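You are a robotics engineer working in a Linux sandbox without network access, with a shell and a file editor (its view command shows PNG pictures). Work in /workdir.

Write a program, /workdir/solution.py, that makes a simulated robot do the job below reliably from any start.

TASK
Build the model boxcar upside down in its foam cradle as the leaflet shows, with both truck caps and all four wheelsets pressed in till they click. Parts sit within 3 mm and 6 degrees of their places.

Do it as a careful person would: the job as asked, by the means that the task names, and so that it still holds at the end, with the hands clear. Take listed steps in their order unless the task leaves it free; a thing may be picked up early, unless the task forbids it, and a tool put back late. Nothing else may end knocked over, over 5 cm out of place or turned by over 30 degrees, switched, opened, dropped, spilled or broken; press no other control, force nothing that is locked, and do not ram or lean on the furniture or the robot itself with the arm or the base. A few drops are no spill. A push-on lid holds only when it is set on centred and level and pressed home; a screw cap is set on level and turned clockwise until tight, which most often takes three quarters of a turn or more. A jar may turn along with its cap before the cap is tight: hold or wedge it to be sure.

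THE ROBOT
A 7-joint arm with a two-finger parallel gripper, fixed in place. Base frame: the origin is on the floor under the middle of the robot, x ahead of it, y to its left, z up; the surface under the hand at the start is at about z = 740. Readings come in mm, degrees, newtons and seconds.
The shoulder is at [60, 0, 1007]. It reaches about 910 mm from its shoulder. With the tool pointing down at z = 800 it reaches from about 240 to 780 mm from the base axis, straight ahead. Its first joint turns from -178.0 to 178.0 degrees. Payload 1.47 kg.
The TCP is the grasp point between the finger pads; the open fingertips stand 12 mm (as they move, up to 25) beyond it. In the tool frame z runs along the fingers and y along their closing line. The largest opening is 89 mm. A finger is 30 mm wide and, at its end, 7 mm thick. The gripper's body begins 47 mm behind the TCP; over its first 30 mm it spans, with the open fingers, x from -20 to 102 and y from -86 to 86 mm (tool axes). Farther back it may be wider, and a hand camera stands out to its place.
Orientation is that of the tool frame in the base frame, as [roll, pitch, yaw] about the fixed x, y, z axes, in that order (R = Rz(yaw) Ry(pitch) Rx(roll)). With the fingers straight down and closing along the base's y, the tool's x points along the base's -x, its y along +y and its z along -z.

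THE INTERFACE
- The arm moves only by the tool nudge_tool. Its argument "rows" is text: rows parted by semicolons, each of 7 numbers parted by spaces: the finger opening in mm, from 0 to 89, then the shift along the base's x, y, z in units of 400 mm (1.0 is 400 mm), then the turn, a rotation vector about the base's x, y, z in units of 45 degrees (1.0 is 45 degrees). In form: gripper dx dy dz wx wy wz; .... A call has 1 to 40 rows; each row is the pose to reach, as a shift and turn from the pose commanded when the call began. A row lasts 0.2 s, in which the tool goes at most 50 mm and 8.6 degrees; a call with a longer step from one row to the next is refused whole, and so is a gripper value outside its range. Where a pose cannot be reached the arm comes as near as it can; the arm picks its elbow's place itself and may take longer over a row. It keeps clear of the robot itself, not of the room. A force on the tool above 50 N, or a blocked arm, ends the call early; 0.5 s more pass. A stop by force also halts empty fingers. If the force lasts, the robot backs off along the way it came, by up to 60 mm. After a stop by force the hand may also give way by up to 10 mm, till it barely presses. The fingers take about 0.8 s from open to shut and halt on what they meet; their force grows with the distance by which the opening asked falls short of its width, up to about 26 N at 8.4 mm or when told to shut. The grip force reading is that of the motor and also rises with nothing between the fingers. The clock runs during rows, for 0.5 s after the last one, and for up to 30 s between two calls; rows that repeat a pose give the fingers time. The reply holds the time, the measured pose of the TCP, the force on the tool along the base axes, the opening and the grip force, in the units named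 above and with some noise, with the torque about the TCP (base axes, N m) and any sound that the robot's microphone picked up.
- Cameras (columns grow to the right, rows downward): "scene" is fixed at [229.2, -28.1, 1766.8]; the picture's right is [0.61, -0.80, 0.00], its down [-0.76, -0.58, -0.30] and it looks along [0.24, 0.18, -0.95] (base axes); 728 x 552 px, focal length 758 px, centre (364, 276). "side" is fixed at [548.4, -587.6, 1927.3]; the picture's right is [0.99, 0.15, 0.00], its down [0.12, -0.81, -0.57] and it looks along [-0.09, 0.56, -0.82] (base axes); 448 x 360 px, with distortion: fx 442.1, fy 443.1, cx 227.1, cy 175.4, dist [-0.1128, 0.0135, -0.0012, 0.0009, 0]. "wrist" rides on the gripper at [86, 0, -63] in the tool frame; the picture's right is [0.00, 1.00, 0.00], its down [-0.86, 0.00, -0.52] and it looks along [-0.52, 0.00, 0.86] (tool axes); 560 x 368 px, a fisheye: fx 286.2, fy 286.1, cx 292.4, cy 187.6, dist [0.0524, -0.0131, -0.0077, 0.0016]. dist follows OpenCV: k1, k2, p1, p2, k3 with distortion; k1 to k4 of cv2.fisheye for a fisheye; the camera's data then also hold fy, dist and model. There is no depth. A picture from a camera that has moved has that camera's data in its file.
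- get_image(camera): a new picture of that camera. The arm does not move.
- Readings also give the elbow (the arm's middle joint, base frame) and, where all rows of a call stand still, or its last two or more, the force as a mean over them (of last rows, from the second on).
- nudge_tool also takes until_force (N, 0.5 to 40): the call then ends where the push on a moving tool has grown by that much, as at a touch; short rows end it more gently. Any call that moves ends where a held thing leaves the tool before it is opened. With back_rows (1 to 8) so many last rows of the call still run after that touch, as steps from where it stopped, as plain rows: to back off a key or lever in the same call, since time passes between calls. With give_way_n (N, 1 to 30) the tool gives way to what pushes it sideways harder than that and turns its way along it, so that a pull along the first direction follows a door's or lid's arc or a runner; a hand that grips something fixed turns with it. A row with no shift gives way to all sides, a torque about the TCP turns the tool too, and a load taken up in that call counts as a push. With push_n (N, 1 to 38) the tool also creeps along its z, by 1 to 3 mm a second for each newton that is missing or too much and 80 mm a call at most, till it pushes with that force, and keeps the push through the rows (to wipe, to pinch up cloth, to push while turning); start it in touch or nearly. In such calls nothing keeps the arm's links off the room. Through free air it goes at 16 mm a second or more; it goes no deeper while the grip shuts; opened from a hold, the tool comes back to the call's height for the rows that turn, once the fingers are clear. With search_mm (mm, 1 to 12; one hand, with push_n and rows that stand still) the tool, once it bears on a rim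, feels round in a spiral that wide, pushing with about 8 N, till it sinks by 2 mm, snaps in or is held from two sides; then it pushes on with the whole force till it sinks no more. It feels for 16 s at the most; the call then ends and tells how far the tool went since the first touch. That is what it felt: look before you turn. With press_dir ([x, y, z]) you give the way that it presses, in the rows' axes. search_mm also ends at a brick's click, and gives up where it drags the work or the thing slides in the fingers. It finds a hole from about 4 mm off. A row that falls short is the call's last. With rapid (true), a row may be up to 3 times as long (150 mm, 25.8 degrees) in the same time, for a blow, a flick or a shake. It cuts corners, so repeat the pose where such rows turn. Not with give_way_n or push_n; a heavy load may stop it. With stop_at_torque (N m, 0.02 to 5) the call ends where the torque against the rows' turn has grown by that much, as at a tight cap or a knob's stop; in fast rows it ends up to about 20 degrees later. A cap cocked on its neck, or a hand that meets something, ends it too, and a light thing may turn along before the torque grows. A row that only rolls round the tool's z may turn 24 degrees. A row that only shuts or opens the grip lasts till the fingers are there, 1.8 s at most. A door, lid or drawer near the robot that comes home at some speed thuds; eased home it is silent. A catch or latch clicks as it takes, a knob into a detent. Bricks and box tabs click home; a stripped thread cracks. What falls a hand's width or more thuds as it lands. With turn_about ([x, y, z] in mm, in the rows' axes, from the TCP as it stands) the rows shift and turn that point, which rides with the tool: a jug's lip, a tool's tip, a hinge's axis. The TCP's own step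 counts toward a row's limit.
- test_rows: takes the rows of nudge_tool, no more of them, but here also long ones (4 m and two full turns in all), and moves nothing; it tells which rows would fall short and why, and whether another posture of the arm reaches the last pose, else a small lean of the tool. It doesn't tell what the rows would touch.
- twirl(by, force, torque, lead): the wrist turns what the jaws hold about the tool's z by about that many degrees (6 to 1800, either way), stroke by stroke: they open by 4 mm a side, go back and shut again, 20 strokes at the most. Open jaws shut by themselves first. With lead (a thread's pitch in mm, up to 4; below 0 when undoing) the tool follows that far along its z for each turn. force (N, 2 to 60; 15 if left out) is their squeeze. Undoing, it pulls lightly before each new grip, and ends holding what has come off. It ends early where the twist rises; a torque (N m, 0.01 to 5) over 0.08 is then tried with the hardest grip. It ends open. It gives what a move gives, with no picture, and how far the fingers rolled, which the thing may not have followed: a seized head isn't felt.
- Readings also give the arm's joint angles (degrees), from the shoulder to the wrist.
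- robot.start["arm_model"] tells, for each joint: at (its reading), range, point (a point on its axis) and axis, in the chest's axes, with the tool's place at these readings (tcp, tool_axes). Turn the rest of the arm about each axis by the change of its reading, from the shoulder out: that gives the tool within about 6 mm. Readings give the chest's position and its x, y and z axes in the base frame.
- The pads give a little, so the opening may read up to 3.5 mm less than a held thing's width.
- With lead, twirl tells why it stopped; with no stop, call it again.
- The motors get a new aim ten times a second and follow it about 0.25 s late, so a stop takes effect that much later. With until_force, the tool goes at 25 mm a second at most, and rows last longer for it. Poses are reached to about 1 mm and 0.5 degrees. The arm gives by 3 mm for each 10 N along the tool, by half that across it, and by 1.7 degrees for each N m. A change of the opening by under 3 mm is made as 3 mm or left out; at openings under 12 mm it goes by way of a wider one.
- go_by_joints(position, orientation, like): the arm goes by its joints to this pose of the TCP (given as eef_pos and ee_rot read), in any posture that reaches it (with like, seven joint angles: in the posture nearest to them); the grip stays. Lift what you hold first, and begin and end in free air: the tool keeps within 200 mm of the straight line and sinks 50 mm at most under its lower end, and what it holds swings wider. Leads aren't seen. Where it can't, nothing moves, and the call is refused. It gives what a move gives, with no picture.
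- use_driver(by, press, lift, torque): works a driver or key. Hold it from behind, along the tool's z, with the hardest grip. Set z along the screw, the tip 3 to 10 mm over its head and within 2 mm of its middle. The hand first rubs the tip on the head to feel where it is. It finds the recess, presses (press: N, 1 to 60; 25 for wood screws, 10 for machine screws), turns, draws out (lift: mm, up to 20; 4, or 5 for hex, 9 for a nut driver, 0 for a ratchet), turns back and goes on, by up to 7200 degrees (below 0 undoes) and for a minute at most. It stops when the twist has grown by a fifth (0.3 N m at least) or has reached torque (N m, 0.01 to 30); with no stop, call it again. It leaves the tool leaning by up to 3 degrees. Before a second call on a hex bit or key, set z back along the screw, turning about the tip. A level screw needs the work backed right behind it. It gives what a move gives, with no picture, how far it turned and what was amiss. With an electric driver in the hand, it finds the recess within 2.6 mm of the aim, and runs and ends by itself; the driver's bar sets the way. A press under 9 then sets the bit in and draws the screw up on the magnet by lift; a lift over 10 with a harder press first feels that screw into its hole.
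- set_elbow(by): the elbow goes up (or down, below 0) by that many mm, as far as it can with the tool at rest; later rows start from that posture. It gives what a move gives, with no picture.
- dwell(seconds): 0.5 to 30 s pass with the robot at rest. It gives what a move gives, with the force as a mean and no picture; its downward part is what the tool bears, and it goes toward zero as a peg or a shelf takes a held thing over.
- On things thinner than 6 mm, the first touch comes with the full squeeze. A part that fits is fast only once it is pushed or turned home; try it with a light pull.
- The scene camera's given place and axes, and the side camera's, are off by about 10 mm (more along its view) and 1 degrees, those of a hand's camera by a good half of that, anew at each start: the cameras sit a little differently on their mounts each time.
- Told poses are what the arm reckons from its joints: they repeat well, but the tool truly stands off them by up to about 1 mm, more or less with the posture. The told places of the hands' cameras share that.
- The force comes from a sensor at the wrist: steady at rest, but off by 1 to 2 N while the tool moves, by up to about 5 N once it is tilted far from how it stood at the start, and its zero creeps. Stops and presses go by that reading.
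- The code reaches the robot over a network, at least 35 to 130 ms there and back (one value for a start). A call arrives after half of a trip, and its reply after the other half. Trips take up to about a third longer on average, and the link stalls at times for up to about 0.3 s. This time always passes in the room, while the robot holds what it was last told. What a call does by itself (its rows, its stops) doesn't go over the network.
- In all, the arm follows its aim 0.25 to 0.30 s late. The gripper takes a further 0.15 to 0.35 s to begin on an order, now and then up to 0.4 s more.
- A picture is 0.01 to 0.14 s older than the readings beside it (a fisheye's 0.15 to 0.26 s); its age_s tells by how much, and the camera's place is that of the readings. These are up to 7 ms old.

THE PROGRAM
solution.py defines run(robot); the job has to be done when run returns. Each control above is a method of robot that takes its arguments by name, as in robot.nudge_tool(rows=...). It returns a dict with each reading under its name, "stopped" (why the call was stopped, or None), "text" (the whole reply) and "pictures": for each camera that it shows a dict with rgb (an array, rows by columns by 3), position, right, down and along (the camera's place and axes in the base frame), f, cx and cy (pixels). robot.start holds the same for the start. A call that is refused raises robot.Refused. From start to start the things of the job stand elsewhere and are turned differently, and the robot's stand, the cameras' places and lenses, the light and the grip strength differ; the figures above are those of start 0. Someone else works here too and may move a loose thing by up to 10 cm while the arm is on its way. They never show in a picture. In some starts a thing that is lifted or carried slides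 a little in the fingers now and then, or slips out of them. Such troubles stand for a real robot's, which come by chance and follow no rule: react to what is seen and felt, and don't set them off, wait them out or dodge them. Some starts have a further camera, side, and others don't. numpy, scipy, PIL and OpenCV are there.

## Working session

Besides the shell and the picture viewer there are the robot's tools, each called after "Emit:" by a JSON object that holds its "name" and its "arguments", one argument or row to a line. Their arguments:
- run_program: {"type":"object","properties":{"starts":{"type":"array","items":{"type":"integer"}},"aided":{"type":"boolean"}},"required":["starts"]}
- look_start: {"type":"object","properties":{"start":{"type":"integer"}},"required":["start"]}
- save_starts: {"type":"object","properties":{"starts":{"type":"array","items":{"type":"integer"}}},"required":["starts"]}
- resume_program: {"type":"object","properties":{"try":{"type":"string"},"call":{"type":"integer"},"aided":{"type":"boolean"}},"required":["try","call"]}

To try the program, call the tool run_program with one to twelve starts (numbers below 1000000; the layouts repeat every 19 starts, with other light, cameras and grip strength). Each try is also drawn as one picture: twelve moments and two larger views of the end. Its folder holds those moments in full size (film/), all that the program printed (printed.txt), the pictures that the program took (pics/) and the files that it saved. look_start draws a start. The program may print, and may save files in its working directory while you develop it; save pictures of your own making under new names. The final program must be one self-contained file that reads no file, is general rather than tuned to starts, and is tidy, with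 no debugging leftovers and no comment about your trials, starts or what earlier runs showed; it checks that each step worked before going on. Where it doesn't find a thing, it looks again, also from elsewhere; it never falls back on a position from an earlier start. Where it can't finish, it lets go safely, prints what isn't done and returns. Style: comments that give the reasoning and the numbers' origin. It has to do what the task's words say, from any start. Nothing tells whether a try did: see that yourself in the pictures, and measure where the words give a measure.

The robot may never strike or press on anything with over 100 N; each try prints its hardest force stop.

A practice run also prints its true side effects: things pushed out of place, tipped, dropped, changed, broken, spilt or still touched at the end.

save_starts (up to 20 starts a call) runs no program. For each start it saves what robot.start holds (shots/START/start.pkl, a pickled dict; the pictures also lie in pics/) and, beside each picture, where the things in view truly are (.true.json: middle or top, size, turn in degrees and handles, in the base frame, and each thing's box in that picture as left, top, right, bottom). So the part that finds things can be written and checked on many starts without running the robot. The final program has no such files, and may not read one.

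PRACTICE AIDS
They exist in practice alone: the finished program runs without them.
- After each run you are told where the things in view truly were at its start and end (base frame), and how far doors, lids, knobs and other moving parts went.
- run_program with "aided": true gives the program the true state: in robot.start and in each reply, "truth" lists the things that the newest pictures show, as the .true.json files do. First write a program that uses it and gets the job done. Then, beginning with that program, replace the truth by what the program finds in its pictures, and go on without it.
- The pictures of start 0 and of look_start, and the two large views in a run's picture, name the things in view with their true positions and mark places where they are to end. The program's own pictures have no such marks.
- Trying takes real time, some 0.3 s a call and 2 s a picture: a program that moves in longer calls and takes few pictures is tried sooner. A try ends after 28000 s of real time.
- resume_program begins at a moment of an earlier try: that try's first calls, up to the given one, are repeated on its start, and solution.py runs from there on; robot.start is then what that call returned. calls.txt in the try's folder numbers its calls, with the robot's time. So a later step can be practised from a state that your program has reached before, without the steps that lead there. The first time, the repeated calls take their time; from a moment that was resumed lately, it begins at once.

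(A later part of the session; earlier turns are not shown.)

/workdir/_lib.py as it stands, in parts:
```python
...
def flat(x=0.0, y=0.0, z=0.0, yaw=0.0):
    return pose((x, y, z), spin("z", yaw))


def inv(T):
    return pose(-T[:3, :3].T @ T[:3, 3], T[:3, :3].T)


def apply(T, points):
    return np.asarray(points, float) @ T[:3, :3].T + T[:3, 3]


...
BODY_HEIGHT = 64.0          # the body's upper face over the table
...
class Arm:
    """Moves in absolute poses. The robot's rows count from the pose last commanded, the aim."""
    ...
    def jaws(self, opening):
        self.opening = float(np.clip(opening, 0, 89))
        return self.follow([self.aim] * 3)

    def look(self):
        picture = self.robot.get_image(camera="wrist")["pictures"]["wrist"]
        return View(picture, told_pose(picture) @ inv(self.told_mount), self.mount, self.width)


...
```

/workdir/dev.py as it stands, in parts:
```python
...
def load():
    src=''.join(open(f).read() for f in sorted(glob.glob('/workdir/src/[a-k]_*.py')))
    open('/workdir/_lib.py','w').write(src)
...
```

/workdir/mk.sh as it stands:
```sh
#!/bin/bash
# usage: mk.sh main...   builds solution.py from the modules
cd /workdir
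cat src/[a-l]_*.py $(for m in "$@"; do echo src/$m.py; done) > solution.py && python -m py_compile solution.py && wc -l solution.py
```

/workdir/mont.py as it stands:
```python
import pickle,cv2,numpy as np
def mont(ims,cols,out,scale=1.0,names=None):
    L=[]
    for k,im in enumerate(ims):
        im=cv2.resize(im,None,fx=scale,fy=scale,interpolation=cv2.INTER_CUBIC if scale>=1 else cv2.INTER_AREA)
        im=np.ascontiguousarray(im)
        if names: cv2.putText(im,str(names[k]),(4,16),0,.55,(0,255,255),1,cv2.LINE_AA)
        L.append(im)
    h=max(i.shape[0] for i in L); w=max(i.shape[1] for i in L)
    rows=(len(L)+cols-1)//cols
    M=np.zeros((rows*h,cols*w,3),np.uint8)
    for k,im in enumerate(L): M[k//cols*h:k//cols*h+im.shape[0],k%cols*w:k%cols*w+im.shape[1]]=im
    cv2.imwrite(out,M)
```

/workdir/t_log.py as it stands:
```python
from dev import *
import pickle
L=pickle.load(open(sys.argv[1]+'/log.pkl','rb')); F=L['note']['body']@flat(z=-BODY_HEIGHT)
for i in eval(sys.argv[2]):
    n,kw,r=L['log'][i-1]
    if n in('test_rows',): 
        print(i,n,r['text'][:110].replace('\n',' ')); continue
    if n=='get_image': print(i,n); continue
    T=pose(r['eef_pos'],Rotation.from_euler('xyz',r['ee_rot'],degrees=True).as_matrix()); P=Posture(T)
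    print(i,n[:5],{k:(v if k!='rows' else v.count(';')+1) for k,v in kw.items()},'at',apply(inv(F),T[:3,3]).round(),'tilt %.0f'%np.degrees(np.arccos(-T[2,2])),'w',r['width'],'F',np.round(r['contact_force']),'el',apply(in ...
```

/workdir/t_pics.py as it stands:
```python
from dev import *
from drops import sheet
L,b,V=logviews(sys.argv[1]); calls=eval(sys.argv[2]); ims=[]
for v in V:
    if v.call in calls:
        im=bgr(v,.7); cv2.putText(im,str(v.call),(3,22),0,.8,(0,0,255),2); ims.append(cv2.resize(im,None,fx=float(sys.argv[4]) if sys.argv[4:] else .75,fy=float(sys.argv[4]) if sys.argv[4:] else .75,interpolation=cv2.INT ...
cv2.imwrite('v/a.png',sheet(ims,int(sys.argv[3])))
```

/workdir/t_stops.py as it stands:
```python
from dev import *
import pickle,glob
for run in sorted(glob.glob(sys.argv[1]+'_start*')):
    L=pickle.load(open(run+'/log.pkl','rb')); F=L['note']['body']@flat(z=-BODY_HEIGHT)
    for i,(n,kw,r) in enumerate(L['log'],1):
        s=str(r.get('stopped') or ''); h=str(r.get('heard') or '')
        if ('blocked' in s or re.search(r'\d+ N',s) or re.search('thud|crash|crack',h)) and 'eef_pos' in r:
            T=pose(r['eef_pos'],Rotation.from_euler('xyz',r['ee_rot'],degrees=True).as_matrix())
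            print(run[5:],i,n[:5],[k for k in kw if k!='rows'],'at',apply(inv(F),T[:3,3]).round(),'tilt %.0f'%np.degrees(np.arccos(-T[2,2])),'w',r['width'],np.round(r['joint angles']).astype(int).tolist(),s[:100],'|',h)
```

Emit:
{"name": "run_program", "arguments": {
  "starts": [223,217,270,231,261,279,257,280,259,266,269,274]
}}

```text
start 223: the program ran to its end; ended at 1165 s after 630 calls; force stops 0; side effects: none; picture: runs/031_start223/film.png
truly, at the start (base frame, mm): steel weight middle [456.0, 463.0, 744.0], turned 71.0 degrees; underframe middle [459.0, 45.0, 746.0], turned -43.0 degrees; knuckle coupler middle [440.0, 323.0, 745.0], turned 61.0 degrees; truck frame middle [698.0, 67.0, 748.0], turned 100.0 degrees; knuckle coupler middle [256.0, 340.0, 745.0], turned 131.0 degrees; truck frame middle [800.0, 7.0, 748.0], turned -21.0 degrees; truck cap middle [328.0, 302.0, 745.0], turned 56.0 degrees; wheelset middle [541.0, 79.0, 750.0], turned -130.0 degrees; wheelset middle [827.0, -79.0, 750.0], turned -158.0 degrees; truck cap middle [393.0, 475.0, 745.0], turned 121.0 degrees; wheelset middle [419.0, 203.0, 750.0], turned 47.0 degrees; wheelset middle [695.0, -149.0, 750.0], turned 7.0 degrees; hinge middle [254.0, 658.0, 1101.0], turned -37.0 degrees
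truly, at the end (base frame, mm): steel weight middle [566.0, 199.0, 808.0], turned -45.0 degrees; underframe middle [566.0, 198.0, 810.0], turned -45.0 degrees; knuckle coupler middle [497.0, 268.0, 813.0], turned 134.0 degrees; truck frame middle [510.0, 255.0, 819.0], turned 134.0 degrees; knuckle coupler middle [636.0, 128.0, 813.0], turned -44.0 degrees; truck frame middle [622.0, 142.0, 819.0], turned -44.0 degrees; truck cap middle [510.0, 255.0, 822.0], turned 37.0 degrees; wheelset middle [497.0, 268.0, 822.0], turned -46.0 degrees; wheelset middle [609.0, 154.0, 822.0], turned 136.0 degrees; truck cap middle [623.0, 141.0, 823.0], turned 75.0 degrees; wheelset middle [635.0, 129.0, 822.0], turned -44.0 degrees; wheelset middle [522.0, 242.0, 822.0], turned 134.0 degrees; boxcar leaflet middle [666.0, 298.0, 885.0], turned -45.0 degrees; boxcar body middle [566.0, 198.0, 785.0], turned -45.0 degrees; wheelset holder middle [665.0, -57.0, 743.0], turned -45.0 degrees
LOST coupler 158
LOST truck frame 275
LOST wheelset 567
The boxcar is built.
cpu 184 calls 630 pics 106

start 217: the program ran to its end; ended at 1409 s after 728 calls; force stops 0; side effects: none; picture: runs/031_start217/film.png
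truly, at the start (base frame, mm): steel weight middle [297.0, 341.0, 744.0], turned -129.0 degrees; underframe middle [326.0, 132.0, 746.0], turned -34.0 degrees; knuckle coupler middle [186.0, 295.0, 745.0], turned 41.0 degrees; truck frame middle [603.0, 83.0, 748.0], turned -61.0 degrees; knuckle coupler middle [361.0, 346.0, 745.0], turned -132.0 degrees; truck frame middle [757.0, 146.0, 748.0], turned -142.0 degrees; truck cap middle [453.0, 137.0, 745.0], turned 109.0 degrees; wheelset middle [626.0, -151.0, 750.0], turned 58.0 degrees; wheelset middle [498.0, 94.0, 750.0], turned -70.0 degrees; truck cap middle [168.0, 344.0, 745.0], turned -175.0 degrees; wheelset middle [723.0, -12.0, 750.0], turned -89.0 degrees; wheelset middle [675.0, -15.0, 751.0], turned 68.0 degrees; boxcar leaflet middle [526.0, 358.0, 885.0], turned -44.0 degrees; boxcar body middle [460.0, 233.0, 785.0], turned -45.0 degrees
truly, at the end (base frame, mm): steel weight middle [460.0, 235.0, 808.0], turned -45.0 degrees; underframe middle [460.0, 235.0, 810.0], turned -45.0 degrees; knuckle coupler middle [390.0, 304.0, 813.0], turned 136.0 degrees; truck frame middle [404.0, 291.0, 819.0], turned 137.0 degrees; knuckle coupler middle [529.0, 164.0, 813.0], turned -46.0 degrees; truck frame middle [516.0, 178.0, 819.0], turned -48.0 degrees; truck cap middle [516.0, 178.0, 822.0], turned -176.0 degrees; wheelset middle [722.0, -114.0, 751.0], turned 139.0 degrees; wheelset middle [417.0, 279.0, 822.0], turned -43.0 degrees; truck cap middle [403.0, 291.0, 822.0], turned 147.0 degrees; wheelset middle [504.0, 192.0, 822.0], turned -48.0 degrees; wheelset middle [391.0, 303.0, 822.0], turned 137.0 degrees; boxcar body middle [460.0, 234.0, 785.0], turned -45.0 degrees; boxcar leaflet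 middle [526.0, 358.0, 885.0], turned -44.0 degrees; wheelset holder middle [559.0, -21.0, 743.0], turned -45.0 degrees
Stopped: no loose wheelset was found.
Not done: wheelset at the right end.
cpu 400 calls 728 pics 163

start 270: the program ran to its end; ended at 850 s after 475 calls; force stops 0; side effects: none; picture: runs/031_start270/film.png
truly, at the start (base frame, mm): steel weight middle [240.0, 423.0, 744.0], turned -42.0 degrees; underframe middle [375.0, 251.0, 746.0], turned -52.0 degrees; knuckle coupler middle [347.0, 184.0, 745.0], turned 148.0 degrees; truck frame middle [759.0, -90.0, 748.0], turned 43.0 degrees; knuckle coupler middle [362.0, 391.0, 745.0], turned 115.0 degrees; truck frame middle [547.0, -43.0, 748.0], turned -149.0 degrees; truck cap middle [282.0, 462.0, 745.0], turned -96.0 degrees; wheelset middle [509.0, 98.0, 750.0], turned 77.0 degrees; wheelset middle [485.0, 31.0, 750.0], turned 77.0 degrees; truck cap middle [374.0, 487.0, 745.0], turned -47.0 degrees; wheelset middle [716.0, -155.0, 750.0], turned 125.0 degrees; wheelset middle [789.0, 121.0, 750.0], turned -173.0 degrees; hinge middle [218.0, 693.0, 1101.0], turned -37.0 degrees
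truly, at the end (base frame, mm): steel weight middle [532.0, 234.0, 808.0], turned 135.0 degrees; underframe middle [532.0, 233.0, 810.0], turned -45.0 degrees; knuckle coupler middle [462.0, 303.0, 813.0], turned 136.0 degrees; truck frame middle [588.0, 177.0, 819.0], turned 134.0 degrees; knuckle coupler middle [601.0, 164.0, 813.0], turned -45.0 degrees; truck frame middle [475.0, 290.0, 819.0], turned -46.0 degrees; truck cap middle [588.0, 177.0, 822.0], turned -107.0 degrees; wheelset middle [575.0, 190.0, 822.0], turned 134.0 degrees; wheelset middle [488.0, 277.0, 822.0], turned 135.0 degrees; truck cap middle [475.0, 290.0, 822.0], turned -62.0 degrees; wheelset middle [463.0, 303.0, 822.0], turned 135.0 degrees; wheelset middle [600.0, 164.0, 822.0], turned -46.0 degrees; boxcar leaflet middle [630.0, 334.0, 885.0], turned -45.0 degrees; boxcar body middle [531.0, 234.0, 785.0], turned -45.0 degrees; wheelset holder middle [629.0, -21.0, 743.0], turned -45.0 degrees
The boxcar is built.
cpu 137 calls 475 pics 79

start 231: the program ran to its end; ended at 1184 s after 611 calls; force stops 0; side effects: none; picture: runs/031_start231/film.png
truly, at the start (base frame, mm): steel weight middle [416.0, 544.0, 744.0], turned -109.0 degrees; underframe middle [422.0, 193.0, 746.0], turned 138.0 degrees; knuckle coupler middle [317.0, 438.0, 745.0], turned 170.0 degrees; truck frame middle [557.0, 177.0, 748.0], turned 132.0 degrees; knuckle coupler middle [434.0, 295.0, 745.0], turned 97.0 degrees; truck frame middle [739.0, 75.0, 748.0], turned -105.0 degrees; truck cap middle [194.0, 471.0, 745.0], turned 114.0 degrees; wheelset middle [655.0, -80.0, 750.0], turned 140.0 degrees; wheelset middle [786.0, 197.0, 750.0], turned -39.0 degrees; truck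 cap middle [392.0, 455.0, 745.0], turned -31.0 degrees; wheelset middle [745.0, -36.0, 750.0], turned 68.0 degrees; wheelset middle [880.0, 111.0, 750.0], turned 32.0 degrees; hinge middle [218.0, 764.0, 1101.0], turned -37.0 degrees; boxcar body middle [530.0, 304.0, 785.0], turned -45.0 degrees
truly, at the end (base frame, mm): steel weight middle [531.0, 305.0, 808.0], turned -45.0 degrees; underframe middle [531.0, 305.0, 810.0], turned 135.0 degrees; knuckle coupler middle [461.0, 374.0, 813.0], turned 135.0 degrees; truck frame middle [587.0, 248.0, 819.0], turned 136.0 degrees; knuckle coupler middle [601.0, 235.0, 813.0], turned -44.0 degrees; truck frame middle [474.0, 361.0, 819.0], turned -44.0 degrees; truck cap middle [588.0, 248.0, 822.0], turned 113.0 degrees; wheelset middle [487.0, 349.0, 822.0], turned -44.0 degrees; wheelset middle [574.0, 261.0, 822.0], turned -44.0 degrees; truck cap middle [474.0, 361.0, 822.0], turned -47.0 degrees; wheelset middle [461.0, 374.0, 822.0], turned 136.0 degrees; wheelset middle [600.0, 236.0, 822.0], turned 136.0 degrees; boxcar leaflet middle [627.0, 396.0, 885.0], turned -45.0 degrees; boxcar body middle [531.0, 305.0, 785.0], turned -45.0 degrees; wheelset holder middle [629.0, 50.0, 743.0], turned -45.0 degrees
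LOST coupler 151
LOST truck frame 219
The boxcar is built.
cpu 200 calls 611 pics 96

start 261: the program ran to its end; ended at 871 s after 480 calls; force stops 0; side effects: none; picture: runs/031_start261/film.png
truly, at the start (base frame, mm): steel weight middle [456.0, 463.0, 744.0], turned 71.0 degrees; underframe middle [459.0, 45.0, 746.0], turned -43.0 degrees; knuckle coupler middle [440.0, 323.0, 745.0], turned 61.0 degrees; truck frame middle [698.0, 67.0, 748.0], turned 100.0 degrees; knuckle coupler middle [256.0, 340.0, 745.0], turned 131.0 degrees; truck frame middle [800.0, 7.0, 748.0], turned -21.0 degrees; truck cap middle [328.0, 302.0, 745.0], turned 56.0 degrees; wheelset middle [541.0, 79.0, 750.0], turned -130.0 degrees; wheelset middle [827.0, -79.0, 750.0], turned -158.0 degrees; truck cap middle [393.0, 475.0, 745.0], turned 121.0 degrees; wheelset middle [419.0, 203.0, 750.0], turned 47.0 degrees; wheelset middle [695.0, -149.0, 750.0], turned 7.0 degrees; hinge middle [254.0, 658.0, 1101.0], turned -37.0 degrees; boxcar body middle [566.0, 198.0, 785.0], turned -45.0 degrees
truly, at the end (base frame, mm): steel weight middle [567.0, 199.0, 808.0], turned -45.0 degrees; underframe middle [567.0, 198.0, 810.0], turned -45.0 degrees; knuckle coupler middle [636.0, 128.0, 813.0], turned -45.0 degrees; truck frame middle [510.0, 255.0, 819.0], turned 135.0 degrees; knuckle coupler middle [497.0, 268.0, 813.0], turned 135.0 degrees; truck frame middle [623.0, 142.0, 819.0], turned -44.0 degrees; truck cap middle [510.0, 255.0, 822.0], turned 41.0 degrees; wheelset middle [498.0, 268.0, 822.0], turned -45.0 degrees; wheelset middle [610.0, 154.0, 822.0], turned 136.0 degrees; truck cap middle [623.0, 142.0, 822.0], turned 75.0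 degrees; wheelset middle [636.0, 129.0, 822.0], turned -44.0 degrees; wheelset middle [523.0, 242.0, 822.0], turned 135.0 degrees; boxcar leaflet middle [666.0, 298.0, 885.0], turned -45.0 degrees; boxcar body middle [567.0, 198.0, 785.0], turned -45.0 degrees; wheelset holder middle [665.0, -56.0, 743.0], turned -45.0 degrees
The boxcar is built.
cpu 129 calls 480 pics 77

start 279: the program ran to its end; ended at 931 s after 524 calls; force stops 0; side effects: none; picture: runs/031_start279/film.png
truly, at the start (base frame, mm): steel weight middle [161.0, 480.0, 744.0], turned 58.0 degrees; underframe middle [301.0, 279.0, 746.0], turned -35.0 degrees; knuckle coupler middle [341.0, 345.0, 745.0], turned 122.0 degrees; truck frame middle [745.0, 206.0, 748.0], turned 105.0 degrees; knuckle coupler middle [82.0, 492.0, 745.0], turned -76.0 degrees; truck frame middle [628.0, 233.0, 748.0], turned 134.0 degrees; truck cap middle [191.0, 389.0, 745.0], turned -39.0 degrees; wheelset middle [455.0, 71.0, 750.0], turned 48.0 degrees; wheelset middle [539.0, 211.0, 750.0], turned -19.0 degrees; truck cap middle [208.0, 703.0, 745.0], turned -19.0 degrees; wheelset middle [596.0, 20.0, 750.0], turned -48.0 degrees; wheelset middle [647.0, 64.0, 750.0], turned -61.0 degrees; hinge middle [77.0, 835.0, 1101.0], turned -37.0 degrees; boxcar body middle [389.0, 375.0, 785.0], turned -45.0 degrees
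truly, at the end (base frame, mm): steel weight middle [389.0, 375.0, 808.0], turned 135.0 degrees; underframe middle [390.0, 375.0, 810.0], turned -45.0 degrees; knuckle coupler middle [460.0, 305.0, 813.0], turned -46.0 degrees; truck frame middle [446.0, 318.0, 819.0], turned -47.0 degrees; knuckle coupler middle [320.0, 445.0, 813.0], turned 135.0 degrees; truck frame middle [333.0, 431.0, 819.0], turned -46.0 degrees; truck cap middle [333.0, 431.0, 822.0], turned -55.0 degrees; wheelset middle [346.0, 418.0, 822.0], turned 134.0 degrees; wheelset middle [434.0, 332.0, 822.0], turned -46.0 degrees; truck cap middle [447.0, 318.0, 822.0], turned -63.0 degrees; wheelset middle [321.0, 444.0, 822.0], turned -46.0 degrees; wheelset middle [458.0, 305.0, 822.0], turned -47.0 degrees; boxcar leaflet middle [489.0, 475.0, 885.0], turned -45.0 degrees; boxcar body middle [390.0, 375.0, 785.0], turned -45.0 degrees; wheelset holder middle [488.0, 120.0, 743.0], turned -45.0 degrees
The boxcar is built.
cpu 134 calls 524 pics 87

start 257: the program ran to its end; ended at 880 s after 477 calls; force stops 0; side effects: none; picture: runs/031_start257/film.png
truly, at the start (base frame, mm): steel weight middle [317.0, 541.0, 744.0], turned -171.0 degrees; underframe middle [476.0, 372.0, 746.0], turned -45.0 degrees; knuckle coupler middle [453.0, 552.0, 745.0], turned 127.0 degrees; truck frame middle [658.0, 62.0, 748.0], turned 33.0 degrees; knuckle coupler middle [380.0, 360.0, 745.0], turned -46.0 degrees; truck frame middle [772.0, -23.0, 748.0], turned -164.0 degrees; truck cap middle [367.0, 467.0, 745.0], turned 110.0 degrees; wheelset middle [868.0, 158.0, 750.0], turned 114.0 degrees; wheelset middle [752.0, 249.0, 750.0], turned -85.0 degrees; truck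 cap middle [438.0, 335.0, 745.0], turned -36.0 degrees; wheelset middle [757.0, 163.0, 750.0], turned 175.0 degrees; wheelset middle [599.0, 230.0, 750.0], turned -160.0 degrees; hinge middle [289.0, 835.0, 1101.0], turned -37.0 degrees
truly, at the end (base frame, mm): steel weight middle [601.0, 377.0, 808.0], turned 135.0 degrees; underframe middle [602.0, 376.0, 810.0], turned -45.0 degrees; knuckle coupler middle [671.0, 306.0, 813.0], turned -45.0 degrees; truck frame middle [545.0, 433.0, 819.0], turned 134.0 degrees; knuckle coupler middle [532.0, 446.0, 813.0], turned 134.0 degrees; truck frame middle [657.0, 319.0, 819.0], turned 135.0 degrees; truck cap middle [545.0, 433.0, 822.0], turned 100.0 degrees; wheelset middle [670.0, 307.0, 822.0], turned 135.0 degrees; wheelset middle [645.0, 332.0, 822.0], turned -45.0 degrees; truck cap middle [658.0, 319.0, 822.0], turned -57.0 degrees; wheelset middle [532.0, 445.0, 822.0], turned -46.0 degrees; wheelset middle [557.0, 420.0, 822.0], turned -46.0 degrees; boxcar leaflet middle [701.0, 475.0, 885.0], turned -45.0 degrees; boxcar body middle [601.0, 376.0, 785.0], turned -45.0 degrees; wheelset holder middle [700.0, 120.0, 743.0], turned -45.0 degrees
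The boxcar is built.
cpu 123 calls 477 pics 74

start 280: the program ran to its end; ended at 990 s after 519 calls; force stops 0; side effects: none; picture: runs/031_start280/film.png
truly, at the start (base frame, mm): steel weight middle [456.0, 463.0, 744.0], turned 71.0 degrees; underframe middle [459.0, 45.0, 746.0], turned -43.0 degrees; knuckle coupler middle [440.0, 323.0, 745.0], turned 61.0 degrees; truck frame middle [698.0, 67.0, 748.0], turned 100.0 degrees; knuckle coupler middle [256.0, 340.0, 745.0], turned 131.0 degrees; truck frame middle [800.0, 7.0, 748.0], turned -21.0 degrees; truck cap middle [328.0, 302.0, 745.0], turned 56.0 degrees; wheelset middle [541.0, 79.0, 750.0], turned -130.0 degrees; wheelset middle [827.0, -79.0, 750.0], turned -158.0 degrees; truck cap middle [393.0, 475.0, 745.0], turned 121.0 degrees; wheelset middle [419.0, 203.0, 750.0], turned 47.0 degrees; wheelset middle [695.0, -149.0, 750.0], turned 7.0 degrees; hinge middle [254.0, 658.0, 1101.0], turned -37.0 degrees; coach bolt middle [65.0, 579.0, 1109.0], turned -18.0 degrees
truly, at the end (base frame, mm): steel weight middle [567.0, 199.0, 808.0], turned -45.0 degrees; underframe middle [567.0, 199.0, 810.0], turned -45.0 degrees; knuckle coupler middle [636.0, 129.0, 813.0], turned -44.0 degrees; truck frame middle [510.0, 255.0, 819.0], turned 136.0 degrees; knuckle coupler middle [497.0, 268.0, 813.0], turned 135.0 degrees; truck frame middle [623.0, 142.0, 819.0], turned -44.0 degrees; truck cap middle [510.0, 255.0, 822.0], turned 37.0 degrees; wheelset middle [497.0, 268.0, 822.0], turned -44.0 degrees; wheelset middle [610.0, 155.0, 822.0], turned 136.0 degrees; truck cap middle [623.0, 142.0, 822.0], turned 75.0 degrees; wheelset middle [636.0, 130.0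, 822.0], turned 136.0 degrees; wheelset middle [523.0, 242.0, 822.0], turned 136.0 degrees; boxcar leaflet middle [666.0, 298.0, 885.0], turned -45.0 degrees; boxcar body middle [567.0, 198.0, 785.0], turned -45.0 degrees; wheelset holder middle [665.0, -56.0, 743.0], turned -45.0 degrees
LOST coupler 154
The boxcar is built.
cpu 150 calls 519 pics 86

start 259: the program ran to its end; ended at 978 s after 558 calls; force stops 0; side effects: none; picture: runs/031_start259/film.png
truly, at the start (base frame, mm): steel weight middle [417.0, 11.0, 744.0], turned -123.0 degrees; underframe middle [353.0, -168.0, 746.0], turned -92.0 degrees; knuckle coupler middle [312.0, -2.0, 745.0], turned -37.0 degrees; truck frame middle [456.0, -396.0, 748.0], turned 81.0 degrees; knuckle coupler middle [259.0, -61.0, 745.0], turned -90.0 degrees; truck frame middle [438.0, -497.0, 748.0], turned 27.0 degrees; truck cap middle [540.0, 67.0, 745.0], turned -95.0 degrees; wheelset middle [339.0, -340.0, 750.0], turned 91.0 degrees; wheelset middle [560.0, -524.0, 750.0], turned -45.0 degrees; truck cap middle [345.0, 145.0, 745.0], turned 165.0 degrees; wheelset middle [281.0, -212.0, 750.0], turned -74.0 degrees; wheelset middle [286.0, -595.0, 750.0], turned 102.0 degrees; hinge middle [545.0, 335.0, 1101.0], turned -82.0 degrees; coach bolt middle [355.0, 413.0, 1109.0], turned -63.0 degrees
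truly, at the end (base frame, mm): steel weight middle [440.0, -209.0, 808.0], turned -90.0 degrees; underframe middle [440.0, -209.0, 810.0], turned -90.0 degrees; knuckle coupler middle [440.0, -111.0, 813.0], turned 91.0 degrees; truck frame middle [441.0, -289.0, 819.0], turned 90.0 degrees; knuckle coupler middle [441.0, -308.0, 813.0], turned -90.0 degrees; truck frame middle [440.0, -129.0, 819.0], turned 90.0 degrees; truck cap middle [440.0, -130.0, 822.0], turned -117.0 degrees; wheelset middle [440.0, -147.0, 822.0], turned 90.0 degrees; wheelset middle [441.0, -307.0, 822.0], turned -90.0 degrees; truck cap middle [441.0, -290.0, 822.0], turned 172.0 degrees; wheelset middle [440.0, -111.0, 822.0], turned 90.0 degrees; wheelset middle [441.0, -271.0, 822.0], turned 90.0 degrees; boxcar leaflet middle [581.0, -210.0, 885.0], turned -90.0 degrees; boxcar body middle [440.0, -210.0, 785.0], turned -90.0 degrees; wheelset holder middle [330.0, -460.0, 743.0], turned -90.0 degrees
The boxcar is built.
cpu 149 calls 558 pics 97

start 266: the program ran to its end; ended at 886 s after 471 calls; force stops 0; side effects: none; picture: runs/031_start266/film.png
truly, at the start (base frame, mm): steel weight middle [290.0, 265.0, 744.0], turned 55.0 degrees; underframe middle [389.0, 155.0, 746.0], turned -44.0 degrees; knuckle coupler middle [296.0, 353.0, 745.0], turned 63.0 degrees; truck frame middle [711.0, 74.0, 748.0], turned -12.0 degrees; knuckle coupler middle [243.0, 385.0, 745.0], turned 44.0 degrees; truck frame middle [472.0, -42.0, 748.0], turned -61.0 degrees; truck cap middle [416.0, 206.0, 745.0], turned 50.0 degrees; wheelset middle [803.0, 37.0, 750.0], turned 28.0 degrees; wheelset middle [610.0, 55.0, 750.0], turned -15.0 degrees; truck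 cap middle [347.0, 441.0, 745.0], turned -160.0 degrees; wheelset middle [677.0, -58.0, 750.0], turned 41.0 degrees; wheelset middle [566.0, -132.0, 750.0], turned -158.0 degrees; hinge middle [183.0, 658.0, 1101.0], turned -37.0 degrees; coach bolt middle [-6.0, 579.0, 1109.0], turned -18.0 degrees
truly, at the end (base frame, mm): steel weight middle [496.0, 198.0, 808.0], turned 135.0 degrees; underframe middle [496.0, 199.0, 810.0], turned -45.0 degrees; knuckle coupler middle [566.0, 129.0, 813.0], turned -45.0 degrees; truck frame middle [552.0, 142.0, 819.0], turned -44.0 degrees; knuckle coupler middle [426.0, 268.0, 813.0], turned 135.0 degrees; truck frame middle [439.0, 255.0, 819.0], turned -45.0 degrees; truck cap middle [552.0, 142.0, 822.0], turned 142.0 degrees; wheelset middle [565.0, 129.0, 822.0], turned -45.0 degrees; wheelset middle [539.0, 155.0, 822.0], turned -44.0 degrees; truck cap middle [439.0, 255.0, 822.0], turned 169.0 degrees; wheelset middle [452.0, 243.0, 822.0], turned 135.0 degrees; wheelset middle [426.0, 268.0, 822.0], turned -45.0 degrees; boxcar leaflet middle [569.0, 304.0, 885.0], turned -44.0 degrees; boxcar body middle [496.0, 199.0, 785.0], turned -45.0 degrees; wheelset holder middle [594.0, -56.0, 743.0], turned -45.0 degrees
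The boxcar is built.
cpu 124 calls 471 pics 78

start 269: the program ran to its end; ended at 1040 s after 565 calls; force stops 0; side effects: none; picture: runs/031_start269/film.png
truly, at the start (base frame, mm): steel weight middle [416.0, 544.0, 744.0], turned -109.0 degrees; underframe middle [422.0, 193.0, 746.0], turned 138.0 degrees; knuckle coupler middle [317.0, 438.0, 745.0], turned 170.0 degrees; truck frame middle [557.0, 177.0, 748.0], turned 132.0 degrees; knuckle coupler middle [434.0, 295.0, 745.0], turned 97.0 degrees; truck frame middle [739.0, 75.0, 748.0], turned -105.0 degrees; truck cap middle [194.0, 471.0, 745.0], turned 114.0 degrees; wheelset middle [655.0, -80.0, 750.0], turned 140.0 degrees; wheelset middle [786.0, 197.0, 750.0], turned -39.0 degrees; truck cap middle [392.0, 455.0, 745.0], turned -31.0 degrees; wheelset middle [745.0, -36.0, 750.0], turned 68.0 degrees; wheelset middle [880.0, 111.0, 750.0], turned 32.0 degrees; hinge middle [218.0, 764.0, 1101.0], turned -37.0 degrees
truly, at the end (base frame, mm): steel weight middle [531.0, 305.0, 808.0], turned -45.0 degrees; underframe middle [531.0, 305.0, 810.0], turned 135.0 degrees; knuckle coupler middle [461.0, 375.0, 813.0], turned 135.0 degrees; truck frame middle [587.0, 248.0, 819.0], turned 133.0 degrees; knuckle coupler middle [601.0, 235.0, 813.0], turned -45.0 degrees; truck frame middle [474.0, 361.0, 819.0], turned -44.0 degrees; truck cap middle [588.0, 248.0, 822.0], turned 114.0 degrees; wheelset middle [487.0, 349.0, 822.0], turned -45.0 degrees; wheelset middle [575.0, 262.0, 822.0], turned -47.0 degrees; truck cap middle [474.0, 361.0, 822.0], turned -46.0 degrees; wheelset middle [461.0, 374.0, 822.0], turned 136.0 degrees; wheelset middle [600.0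, 235.0, 822.0], turned -47.0 degrees; boxcar leaflet middle [627.0, 396.0, 885.0], turned -45.0 degrees; boxcar body middle [531.0, 305.0, 785.0], turned -45.0 degrees; wheelset holder middle [629.0, 50.0, 743.0], turned -45.0 degrees
The boxcar is built.
cpu 151 calls 565 pics 87

start 274: the program ran to its end; ended at 860 s after 481 calls; force stops 0; side effects: none; picture: runs/031_start274/film.png
truly, at the start (base frame, mm): steel weight middle [297.0, 341.0, 744.0], turned -129.0 degrees; underframe middle [326.0, 132.0, 746.0], turned -34.0 degrees; knuckle coupler middle [186.0, 295.0, 745.0], turned 41.0 degrees; truck frame middle [603.0, 83.0, 748.0], turned -61.0 degrees; knuckle coupler middle [362.0, 346.0, 745.0], turned -132.0 degrees; truck frame middle [757.0, 146.0, 748.0], turned -142.0 degrees; truck cap middle [453.0, 137.0, 745.0], turned 109.0 degrees; wheelset middle [626.0, -151.0, 750.0], turned 58.0 degrees; wheelset middle [499.0, 94.0, 750.0], turned -70.0 degrees; truck cap middle [168.0, 344.0, 745.0], turned -175.0 degrees; wheelset middle [723.0, -12.0, 750.0], turned -89.0 degrees; wheelset middle [675.0, -15.0, 751.0], turned 68.0 degrees; boxcar leaflet middle [526.0, 358.0, 885.0], turned -44.0 degrees; boxcar body middle [460.0, 233.0, 785.0], turned -45.0 degrees
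truly, at the end (base frame, mm): steel weight middle [461.0, 234.0, 808.0], turned -45.0 degrees; underframe middle [461.0, 234.0, 810.0], turned -45.0 degrees; knuckle coupler middle [391.0, 304.0, 813.0], turned 135.0 degrees; truck frame middle [404.0, 290.0, 819.0], turned 135.0 degrees; knuckle coupler middle [530.0, 164.0, 813.0], turned -45.0 degrees; truck frame middle [517.0, 177.0, 819.0], turned -45.0 degrees; truck cap middle [517.0, 177.0, 822.0], turned -177.0 degrees; wheelset middle [417.0, 278.0, 822.0], turned 135.0 degrees; wheelset middle [391.0, 303.0, 822.0], turned 135.0 degrees; truck cap middle [404.0, 290.0, 822.0], turned 155.0 degrees; wheelset middle [530.0, 164.0, 822.0], turned -45.0 degrees; wheelset middle [504.0, 190.0, 822.0], turned -44.0 degrees; boxcar leaflet middle [526.0, 358.0, 885.0], turned -44.0 degrees; boxcar body middle [461.0, 234.0, 785.0], turned -45.0 degrees; wheelset holder middle [559.0, -21.0, 743.0], turned -45.0 degrees
The boxcar is built.
cpu 128 calls 481 pics 83
```

```bash
cd /workdir; awk '$1>420' runs/031_start217/dev.txt | grep -v "measure\| off \|search" | cut -c1-170; grep -c search runs/031_start217/dev.txt; grep -h "press truck" runs/031*/dev.txt | awk '{print $8,$9,$11}' | tr '\n' ';'; python t_stops.py runs/031 | cut -c1-200
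```

```text
421 approach wheelset w37.4 turn 0 tilt 50 slide 0 skew 0 moved [ 0.79 -0.09  0.22  0.69 -0.   -0.9 ] agree 0.8 True
424 down False -0.12
425 shut 37.2 37.4
434 sunk wheelset at the left end -1.15
440 check wheelset at the left end slack [ 1.46 -0.19 -0.06 -0.07] body 0.95 truck [(3.0, 0.82)] [-0.17 -0.15  0.83  0.95 -0.   -0.66] 0.77
450 press wheelset at the left end -0.4 15.5 ['snap'] -2.2
455 final slack [ 1.63  0.78  0.36 -0.16] body 0.93 truck [(0.2, 0.84)]
459 approach wheelset w37.4 turn 180 tilt 12 slide 0 skew 0 moved [ 0.61  0.39  1.63 -0.42  0.   -0.23] agree 0.79 True
462 down False -0.15
463 shut 37.2 37.4
472 sunk wheelset at the right end 1.46
478 check wheelset at the right end slack [ 1.37  1.03  0.18 -0.16] body 0.92 truck [(0.7, 0.78)] [-0.28 -0.23  0.48  0.4  -0.   -0.38] 0.75
488 press wheelset at the right end -0.1 15.5 ['snap'] -2.4
509 examine wheelset [116.  32.  31.] -> [102. -20.  19.] askew 35 [0.18, 0.06] 0.17
518 examine wheelset [102. -20.  19.] -> [107.   9.  57.] askew 2 [0.13, -0.14] 0.5
527 examine wheelset [108. -19.  68.] -> [57.  1. 60.] askew 37 [0.11, -0.07] 0.46
537 examine wheelset [57.  1. 60.] -> [103.   9.  58.] askew 1 [0.12, -0.05] 0.6
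575 examine wheelset [88. 25. 85.] -> [100.  29.  38.] askew 61 [0.2, 0.11] 0.52
585 examine wheelset [100.  29.  38.] -> [23. -1. 70.] askew 9 [0.2, -0.1] 0.48
594 examine wheelset [ 69. -30.  40.] -> [14.  6. 47.] askew 25 [0.13, -0.03] 0.0
603 examine wheelset [14.  6. 47.] -> [-76.  -1.  75.] askew 21 [0.15, -0.02] 0.55
612 examine wheelset [-32.  22.  68.] -> [-81.   6.  80.] askew 3 [0.12, 0.0] 0.45
621 examine wheelset [-81.   6.  80.] -> [-79.   7.  80.] askew 6 [0.16, -0.05] 0.43
630 examine wheelset [-80. -18.  78.] -> [-19.  19.  42.] askew 74 [0.15, 0.02] 0.47
639 examine wheelset [-19.  19.  42.] -> [-101.   18.   32.] askew 1 [0.19, 0.08] 0.09
686 examine wheelset [424. -45.   6.] -> [457. -84.  47.] askew 67 [0.02, -0.11] 0.46
696 examine wheelset [121. -28.  29.] -> [85. 10. 73.] askew 14 [0.12, -0.11] 0.47
705 examine wheelset [85. 10. 73.] -> [111.  29.  27.] askew 78 [0.19, -0.07] 0.45
715 examine wheelset [ 79. -22.  88.] -> [99. 26. 41.] askew 67 [0.11, -0.03] 0.42
725 examine wheelset [99. 26. 41.] -> [73. 14. 24.] askew 7 [0.16, 0.09] 0.35
24
end 1.6 ['snap'];end 0.7 ['snap'];end 2.0 ['snap'];end 1.7 ['snap'];end 1.9 ['snap'];end 1.9 ['snap'];end 2.2 ['snap'];end 1.9 ['snap'];end 1.9 ['snap'];end 1.7 ['snap'];end 2.1 ['snap'];end 1.9 ['snap'];end 2.0 ['snap'];end 2.0 ['snap'];end 2.0 ['snap'];end 1.9 ['snap'];end 2.0 ['snap'];end 1.9 ['snap'];end 1.8 ['snap'];end 1.7 ['snap'];end 1.9 ['snap'];end 2.0 ['snap'];end 1.9 ['snap'];end 1.8 ['snap'];
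```

```bash
cd /workdir && (head -1 runs/031_start217/dev.txt; awk '$1>335 && $1<425' runs/031_start217/dev.txt | grep -v "measure\| off " | cut -c1-170); python - <<'E'
from dev import *
L=pickle.load(open('runs/031_start217/log.pkl','rb')); F=L['note']['body']@flat(z=-BODY_HEIGHT)
for c,th in L['note']['states'][::2]+L['note']['states'][-3:]:
    print(c,[(apply(inv(F),T[:3,3]).round().tolist(),round(s,2)) for n,T,s,f in th if n=='wheelset' and not f])
E
python t_pics.py runs/031_start217 "[35,38]+list(range(355,420))+list(range(676,687))" 5 .56
```

```text
37 things [('wheelse', 0.77), ('underfr', 0.75), ('truck f', 0.82), ('steel w', 0.78), ('coupler', 0.78), ('wheelse', 0.76), ('coupler', 0.77), ('wheelse', 0.72), ('wheelse', 0.7), ('truck f', 0.61), ('truck c', 0.87), ('wheelse', 0.65), ('truck c', 0.59)]
336 sunk truck cap at the right end 5.25
337 search -1.35
343 check truck cap at the right end slack [ 1.8   0.18  0.24 -0.03] body 0.93 truck [(0.4, 0.79)] [ 0.2  -0.08 -0.11  0.01  0.23 -0.  ] 0.98
348 press truck cap at the right end 0.7 8.0 ['snap'] 0.6
353 final slack [ 0.97  0.01 -0.01 -0.02] body 0.95 truck [(-0.3, 0.87)]
357 approach wheelset w37.4 turn 0 tilt 0 slide 0 skew 0 moved [-1.31 -0.44  0.92 -0.55 -0.   -0.81] agree 0.81 True
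360 down False -0.39
361 shut 0.0 37.4
374 examine wheelset [ 390. -156.   10.] -> [ 388. -188.  131.] askew 10 [-0.52, -0.55] 0.23
377 approach wheelset w37.4 turn 0 tilt 12 slide -5 skew 0 moved [-2.23  1.94 -0.66 -1.34  0.02  0.2 ] agree 0.75 True
380 down False 0.41
381 shut 36.8 37.4
397 sunk wheelset at the left end -0.42
403 check wheelset at the left end slack [ 0.89  0.05 -0.19 -0.02] body 0.92 truck [(-0.7, 0.79)] [-0.41  0.01 -0.35  0.7   0.   -0.53] 0.83
412 press wheelset at the left end -0.5 14.0 ['snap'] -2.1
417 final slack [ 1.16 -0.52 -0.11 -0.06] body 0.94 truck [(3.0, 0.79)]
421 approach wheelset w37.4 turn 0 tilt 50 slide 0 skew 0 moved [ 0.79 -0.09  0.22  0.69 -0.   -0.9 ] agree 0.8 True
424 down False -0.12
37 [([389.0, -155.0, 9.0], np.float64(0.76)), ([360.0, 12.0, 9.0], np.float64(0.72)), ([328.0, -23.0, 10.0], np.float64(0.7)), ([125.0, -71.0, 10.0], np.float64(0.65))]
99 [([389.0, -155.0, 9.0], np.float64(0.76)), ([360.0, 12.0, 9.0], np.float64(0.72)), ([328.0, -23.0, 10.0], np.float64(0.7)), ([125.0, -71.0, 10.0], np.float64(0.65))]
213 [([389.0, -155.0, 9.0], np.float64(0.76)), ([360.0, 12.0, 9.0], np.float64(0.72)), ([328.0, -23.0, 10.0], np.float64(0.7)), ([125.0, -71.0, 10.0], np.float64(0.65))]
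272 [([389.0, -155.0, 9.0], np.float64(0.76)), ([360.0, 12.0, 9.0], np.float64(0.72)), ([328.0, -23.0, 10.0], np.float64(0.7)), ([125.0, -71.0, 10.0], np.float64(0.65))]
349 [([389.0, -155.0, 9.0], np.float64(0.76)), ([360.0, 12.0, 9.0], np.float64(0.72)), ([328.0, -23.0, 10.0], np.float64(0.7)), ([126.0, -69.0, 10.0], np.float64(0.63))]
451 [([360.0, 14.0, 8.0], np.float64(0.83))]
413 [([360.0, 12.0, 9.0], np.float64(0.72)), ([328.0, -23.0, 10.0], np.float64(0.7))]
451 [([360.0, 14.0, 8.0], np.float64(0.83))]
489 []
```

View /workdir/v/a.png

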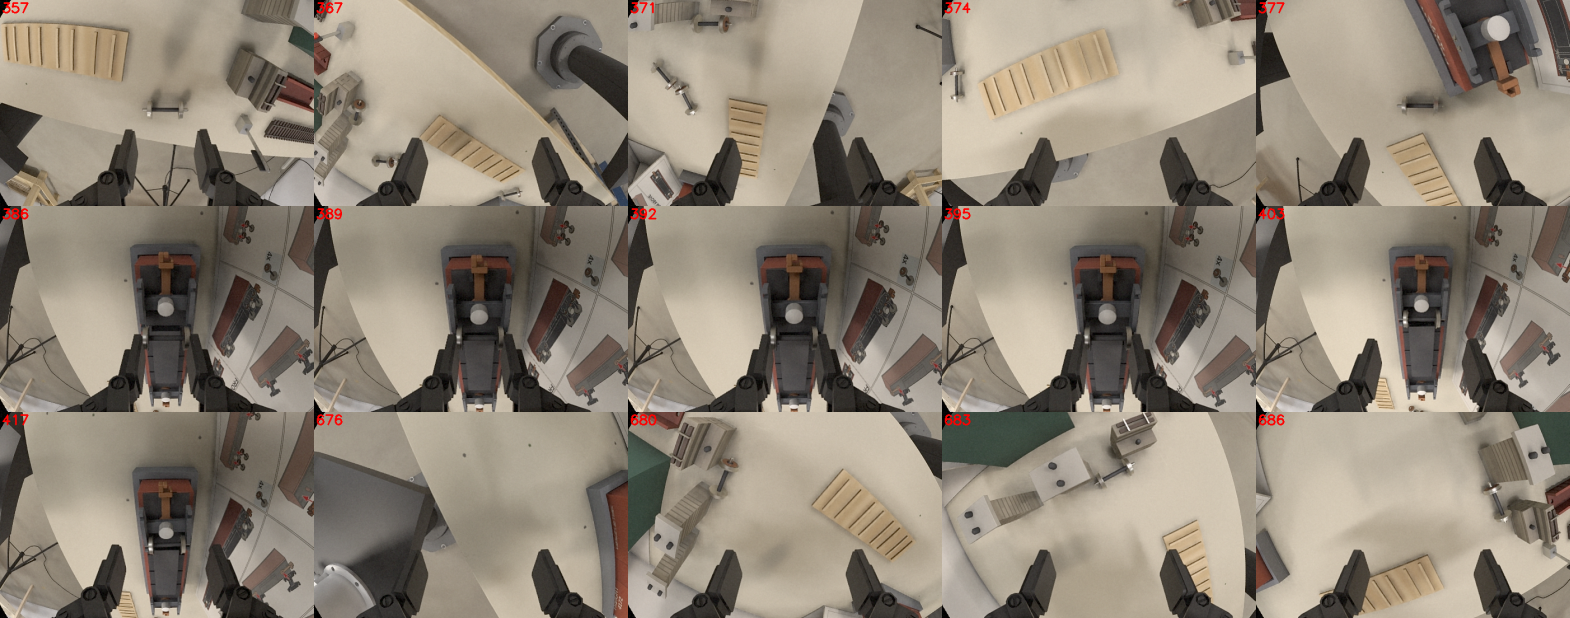

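```bash
cd /workdir && python t_log.py runs/031_start217 "range(354,364)" | cut -c1-220; grep -h "shut" runs/02[24]*/dev.txt runs/031*/dev.txt | awk '{k=$4; n[k]++; if ($3<$4-3.5||$3>$4+3) b[k]++} END{for(k in n) print k,n[k],b[k]}'; grep -B2 "shut" runs/02[24]*/dev.txt runs/031*/dev.txt | grep -B2 "shut 0.0" | cut -c1-170
cat > src/y9.py <<'E'


def run(robot):
    robot.start['pictures'] = robot.get_image(camera='wrist')['pictures']; arm = Arm(robot)
    for w in (45, 41, 38, 34, 0):
        arm.jaws(w); print(w, arm.width, arm.force); arm.look()
E
./mk.sh y9
```

```text
354 test_rows every row is in reach
355 nudge {'rows': 3} at [-80.   0. 136.] tilt 0 w 49.1 F [1. 0. 0.] el [-106. -380.  557.] J [19, 3, 21, 130, -2, 48, -93]  
356 nudge {'rows': 20} at [ 390. -154.   82.] tilt 1 w 49.1 F [ 1. -0.  1.] el [  49. -336.  488.] J [-10, 32, -6, 98, 4, 51, -76]  
357 get_image
358 nudge {'rows': 3} at [ 390. -154.   82.] tilt 1 w 49.1 F [ 1. -0.  0.] el [  49. -336.  488.] J [-10, 32, -6, 98, 4, 51, -76]  
359 nudge {'rows': 3} at [ 390. -156.   64.] tilt 0 w 49.1 F [1. 0. 1.] el [  52. -333.  484.] J [-10, 33, -6, 100, 4, 48, -75]  
360 nudge {'rows': 18, 'until_force': 2.0} at [ 390. -156.   37.] tilt 0 w 49.1 F [1. 0. 0.] el [  60. -329.  474.] J [-10, 36, -6, 100, 5, 44, -76]  
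361 nudge {'rows': 3} at [ 390. -156.   37.] tilt 0 w 0.0 F [ 1. -0.  0.] el [  60. -329.  474.] J [-10, 36, -6, 100, 5, 44, -76]  
362 nudge {'rows': 3} at [ 390. -156.   37.] tilt 0 w 49.1 F [ 1. -0.  0.] el [  60. -329.  474.] J [-10, 36, -6, 100, 5, 44, -76]  
363 nudge {'rows': 6} at [ 390. -156.   83.] tilt 0 w 49.1 F [1. 0. 0.] el [  47. -338.  490.] J [-10, 31, -6, 99, 4, 50, -75]  
11.60000000000008 1 
3.300000000000125 1 
37.4 145 8
8.000000000000057 1 
54.5 1 1
11.600000000000023 1 
4 25 
12 85 1
14 71 
17 2 
21 22 
22 38 
30 42 3
48 68 1
runs/024_start218/dev.txt-196 approach truck frame w48 turn 180 tilt 0 slide 0 skew 0 moved [ 0.69  1.12  0.05  0.    0.   -0.07] agree 0.86 True
runs/024_start218/dev.txt-199 down False -0.33
runs/024_start218/dev.txt:200 shut 0.0 48
--
runs/024_start221/dev.txt-505 approach wheelset w37.4 turn 0 tilt 0 slide 0 skew 0 moved [-0.48  0.49  0.04 -2.53 -0.05  0.79] agree 0.73 True
runs/024_start221/dev.txt-508 down False -0.27
runs/024_start221/dev.txt:509 shut 0.0 37.4
--
runs/024_start222/dev.txt-127 approach coupler w54.5 turn 90 tilt 0 slide 12 skew 0 moved [-0.32 -0.18 -0.16  0.    0.   -0.3 ] agree 0.96 True
runs/024_start222/dev.txt-130 down True -2.53
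runs/024_start222/dev.txt:132 shut 0.0 54.5
--
runs/024_start227/dev.txt-147 approach coupler w12 turn 180 tilt 0 slide 0 skew 0 moved [-0.24 -0.12  0.07  0.   -0.    0.12] agree 0.96 True
runs/024_start227/dev.txt-150 down False 0.58
runs/024_start227/dev.txt:151 shut 0.0 12
--
runs/031_start217/dev.txt-357 approach wheelset w37.4 turn 0 tilt 0 slide 0 skew 0 moved [-1.31 -0.44  0.92 -0.55 -0.   -0.81] agree 0.81 True
runs/031_start217/dev.txt-360 down False -0.39
runs/031_start217/dev.txt:361 shut 0.0 37.4
2424 solution.py
```

Emit:
{"name": "resume_program", "arguments": {
  "try": "031_start217",
  "call": 360
}}

```text
start 217: the program ran to its end; ended at 664 s after 11 calls; force stops 0; side effects: none; picture: runs/032_start217/film.png
truly, at the start (base frame, mm): steel weight middle [297.0, 341.0, 744.0], turned -129.0 degrees; underframe middle [326.0, 132.0, 746.0], turned -34.0 degrees; knuckle coupler middle [186.0, 295.0, 745.0], turned 41.0 degrees; truck frame middle [603.0, 83.0, 748.0], turned -61.0 degrees; knuckle coupler middle [361.0, 346.0, 745.0], turned -132.0 degrees; truck frame middle [757.0, 146.0, 748.0], turned -142.0 degrees; truck cap middle [453.0, 137.0, 745.0], turned 109.0 degrees; wheelset middle [626.0, -151.0, 750.0], turned 58.0 degrees; wheelset middle [498.0, 94.0, 750.0], turned -70.0 degrees; truck cap middle [168.0, 344.0, 745.0], turned -175.0 degrees; wheelset middle [723.0, -12.0, 750.0], turned -89.0 degrees; wheelset middle [675.0, -15.0, 751.0], turned 68.0 degrees; boxcar leaflet middle [526.0, 358.0, 885.0], turned -44.0 degrees; boxcar body middle [460.0, 233.0, 785.0], turned -45.0 degrees
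truly, at the end (base frame, mm): steel weight middle [459.0, 234.0, 808.0], turned -45.0 degrees; underframe middle [459.0, 234.0, 810.0], turned -45.0 degrees; knuckle coupler middle [389.0, 304.0, 813.0], turned 135.0 degrees; truck frame middle [402.0, 290.0, 819.0], turned 135.0 degrees; knuckle coupler middle [529.0, 164.0, 813.0], turned -45.0 degrees; truck frame middle [515.0, 177.0, 819.0], turned -45.0 degrees; truck cap middle [515.0, 177.0, 822.0], turned -176.0 degrees; wheelset middle [722.0, -114.0, 751.0], turned 139.0 degrees; wheelset middle [498.0, 94.0, 750.0], turned -70.0 degrees; truck cap middle [402.0, 290.0, 822.0], turned 147.0 degrees; wheelset middle [723.0, -12.0, 750.0], turned -89.0 degrees; wheelset middle [675.0, -15.0, 751.0], turned 68.0 degrees; stone abutment middle [718.0, -152.0, 770.0], turned -45.0 degrees; track signal middle [697.0, -223.0, 781.0], turned -135.0 degrees; medium stone pier middle [760.0, -95.0, 782.0], turned -45.0 degrees; wheelset holder middle [559.0, -21.0, 743.0], turned -45.0 degrees
45 45.1 [0.6 0.  0.3]
41 41.2 [ 0.8 -0.2  0.3]
38 38.4 [ 0.7 -0.2  0.3]
34 34.4 [ 0.7 -0.1  0.3]
0 0.0 [ 0.7 -0.1  0.3]
```

```bash
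cd /workdir && ls runs/032_start217/pics | head; python - <<'E'
import cv2,glob,numpy as np
f=sorted(glob.glob('runs/032_start217/pics/*wrist.png')); cv2.imwrite('v/a.png',np.hstack([cv2.resize(cv2.imread(x),None,fx=.9,fy=.9) for x in (f[0],f[2])]))
E
grep -B3 -A4 "shut 0.0" runs/024_start218/dev.txt runs/024_start221/dev.txt runs/024_start227/dev.txt | cut -c10-170
```

```text
406_wrist.json
406_wrist.png
408_wrist.json
408_wrist.png
410_wrist.json
410_wrist.png
412_wrist.json
412_wrist.png
414_wrist.json
414_wrist.png
start218/dev.txt-192 check truck frame at the left end slack [ 0.68 -0.41  0.02 -0.13] body 0.87 truck [] [-0.09 -0.42  0.28  0.16  0.2   0.31] 0.83
start218/dev.txt-196 approach truck frame w48 turn 180 tilt 0 slide 0 skew 0 moved [ 0.69  1.12  0.05  0.    0.   -0.07] agree 0.86 True
start218/dev.txt-199 down False -0.33
start218/dev.txt:200 shut 0.0 48
start218/dev.txt-214 examine truck frame [380. -27.   8.] -> [391.  67.   8.] flat 0 [0.34, 0.33] 0.84
start218/dev.txt-217 approach truck frame w4 turn 180 tilt 12 slide -5 skew 0 moved [  0.14   0.1   -0.59   0.    -0.   179.84] agree 0.87 True
start218/dev.txt-220 down False -0.68
start218/dev.txt-221 shut 3.9 4

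start221/dev.txt-500 press wheelset at the left end 0.1 15.5 ['snap'] -2.3
start221/dev.txt-505 approach wheelset w37.4 turn 0 tilt 0 slide 0 skew 0 moved [-0.48  0.49  0.04 -2.53 -0.05  0.79] agree 0.73 True
start221/dev.txt-508 down False -0.27
start221/dev.txt:509 shut 0.0 37.4
start221/dev.txt-521 examine wheelset [ 128. -101.    9.] -> [ 68. -18.  45.] askew 24 [0.16, -0.1] 0.62
start221/dev.txt-531 examine wheelset [ 68. -18.  45.] -> [23. 11. 60.] askew 28 [0.13, 0.0] 0.62
start221/dev.txt-535 approach wheelset w37.4 turn 0 tilt 12 slide 0 skew 0 moved [-1.41 -0.18 -0.88  1.61  0.01 -0.1 ] agree 0.66 True
start221/dev.txt-538 down False 0.14

start227/dev.txt-143 check coupler at the left end slack [-0.02  0.02 -0.12 -0.05] body 0.96 truck [] [ 0.28  0.35  0.73  0.39  0.39 -0.42] 0.91
start227/dev.txt-147 approach coupler w12 turn 180 tilt 0 slide 0 skew 0 moved [-0.24 -0.12  0.07  0.   -0.    0.12] agree 0.96 True
start227/dev.txt-150 down False 0.58
start227/dev.txt:151 shut 0.0 12
start227/dev.txt-163 examine coupler [-167.  -66.    5.] -> [-105.  -82.    6.] flat 0 [0.63, 0.62] 0.93
start227/dev.txt-167 approach coupler w12 turn 180 tilt 0 slide 0 skew 0 moved [ 0.47  0.01 -0.55  0.    0.   -0.23] agree 0.91 True
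start227/dev.txt-170 down False 0.64
start227/dev.txt-171 shut 12.0 12
```

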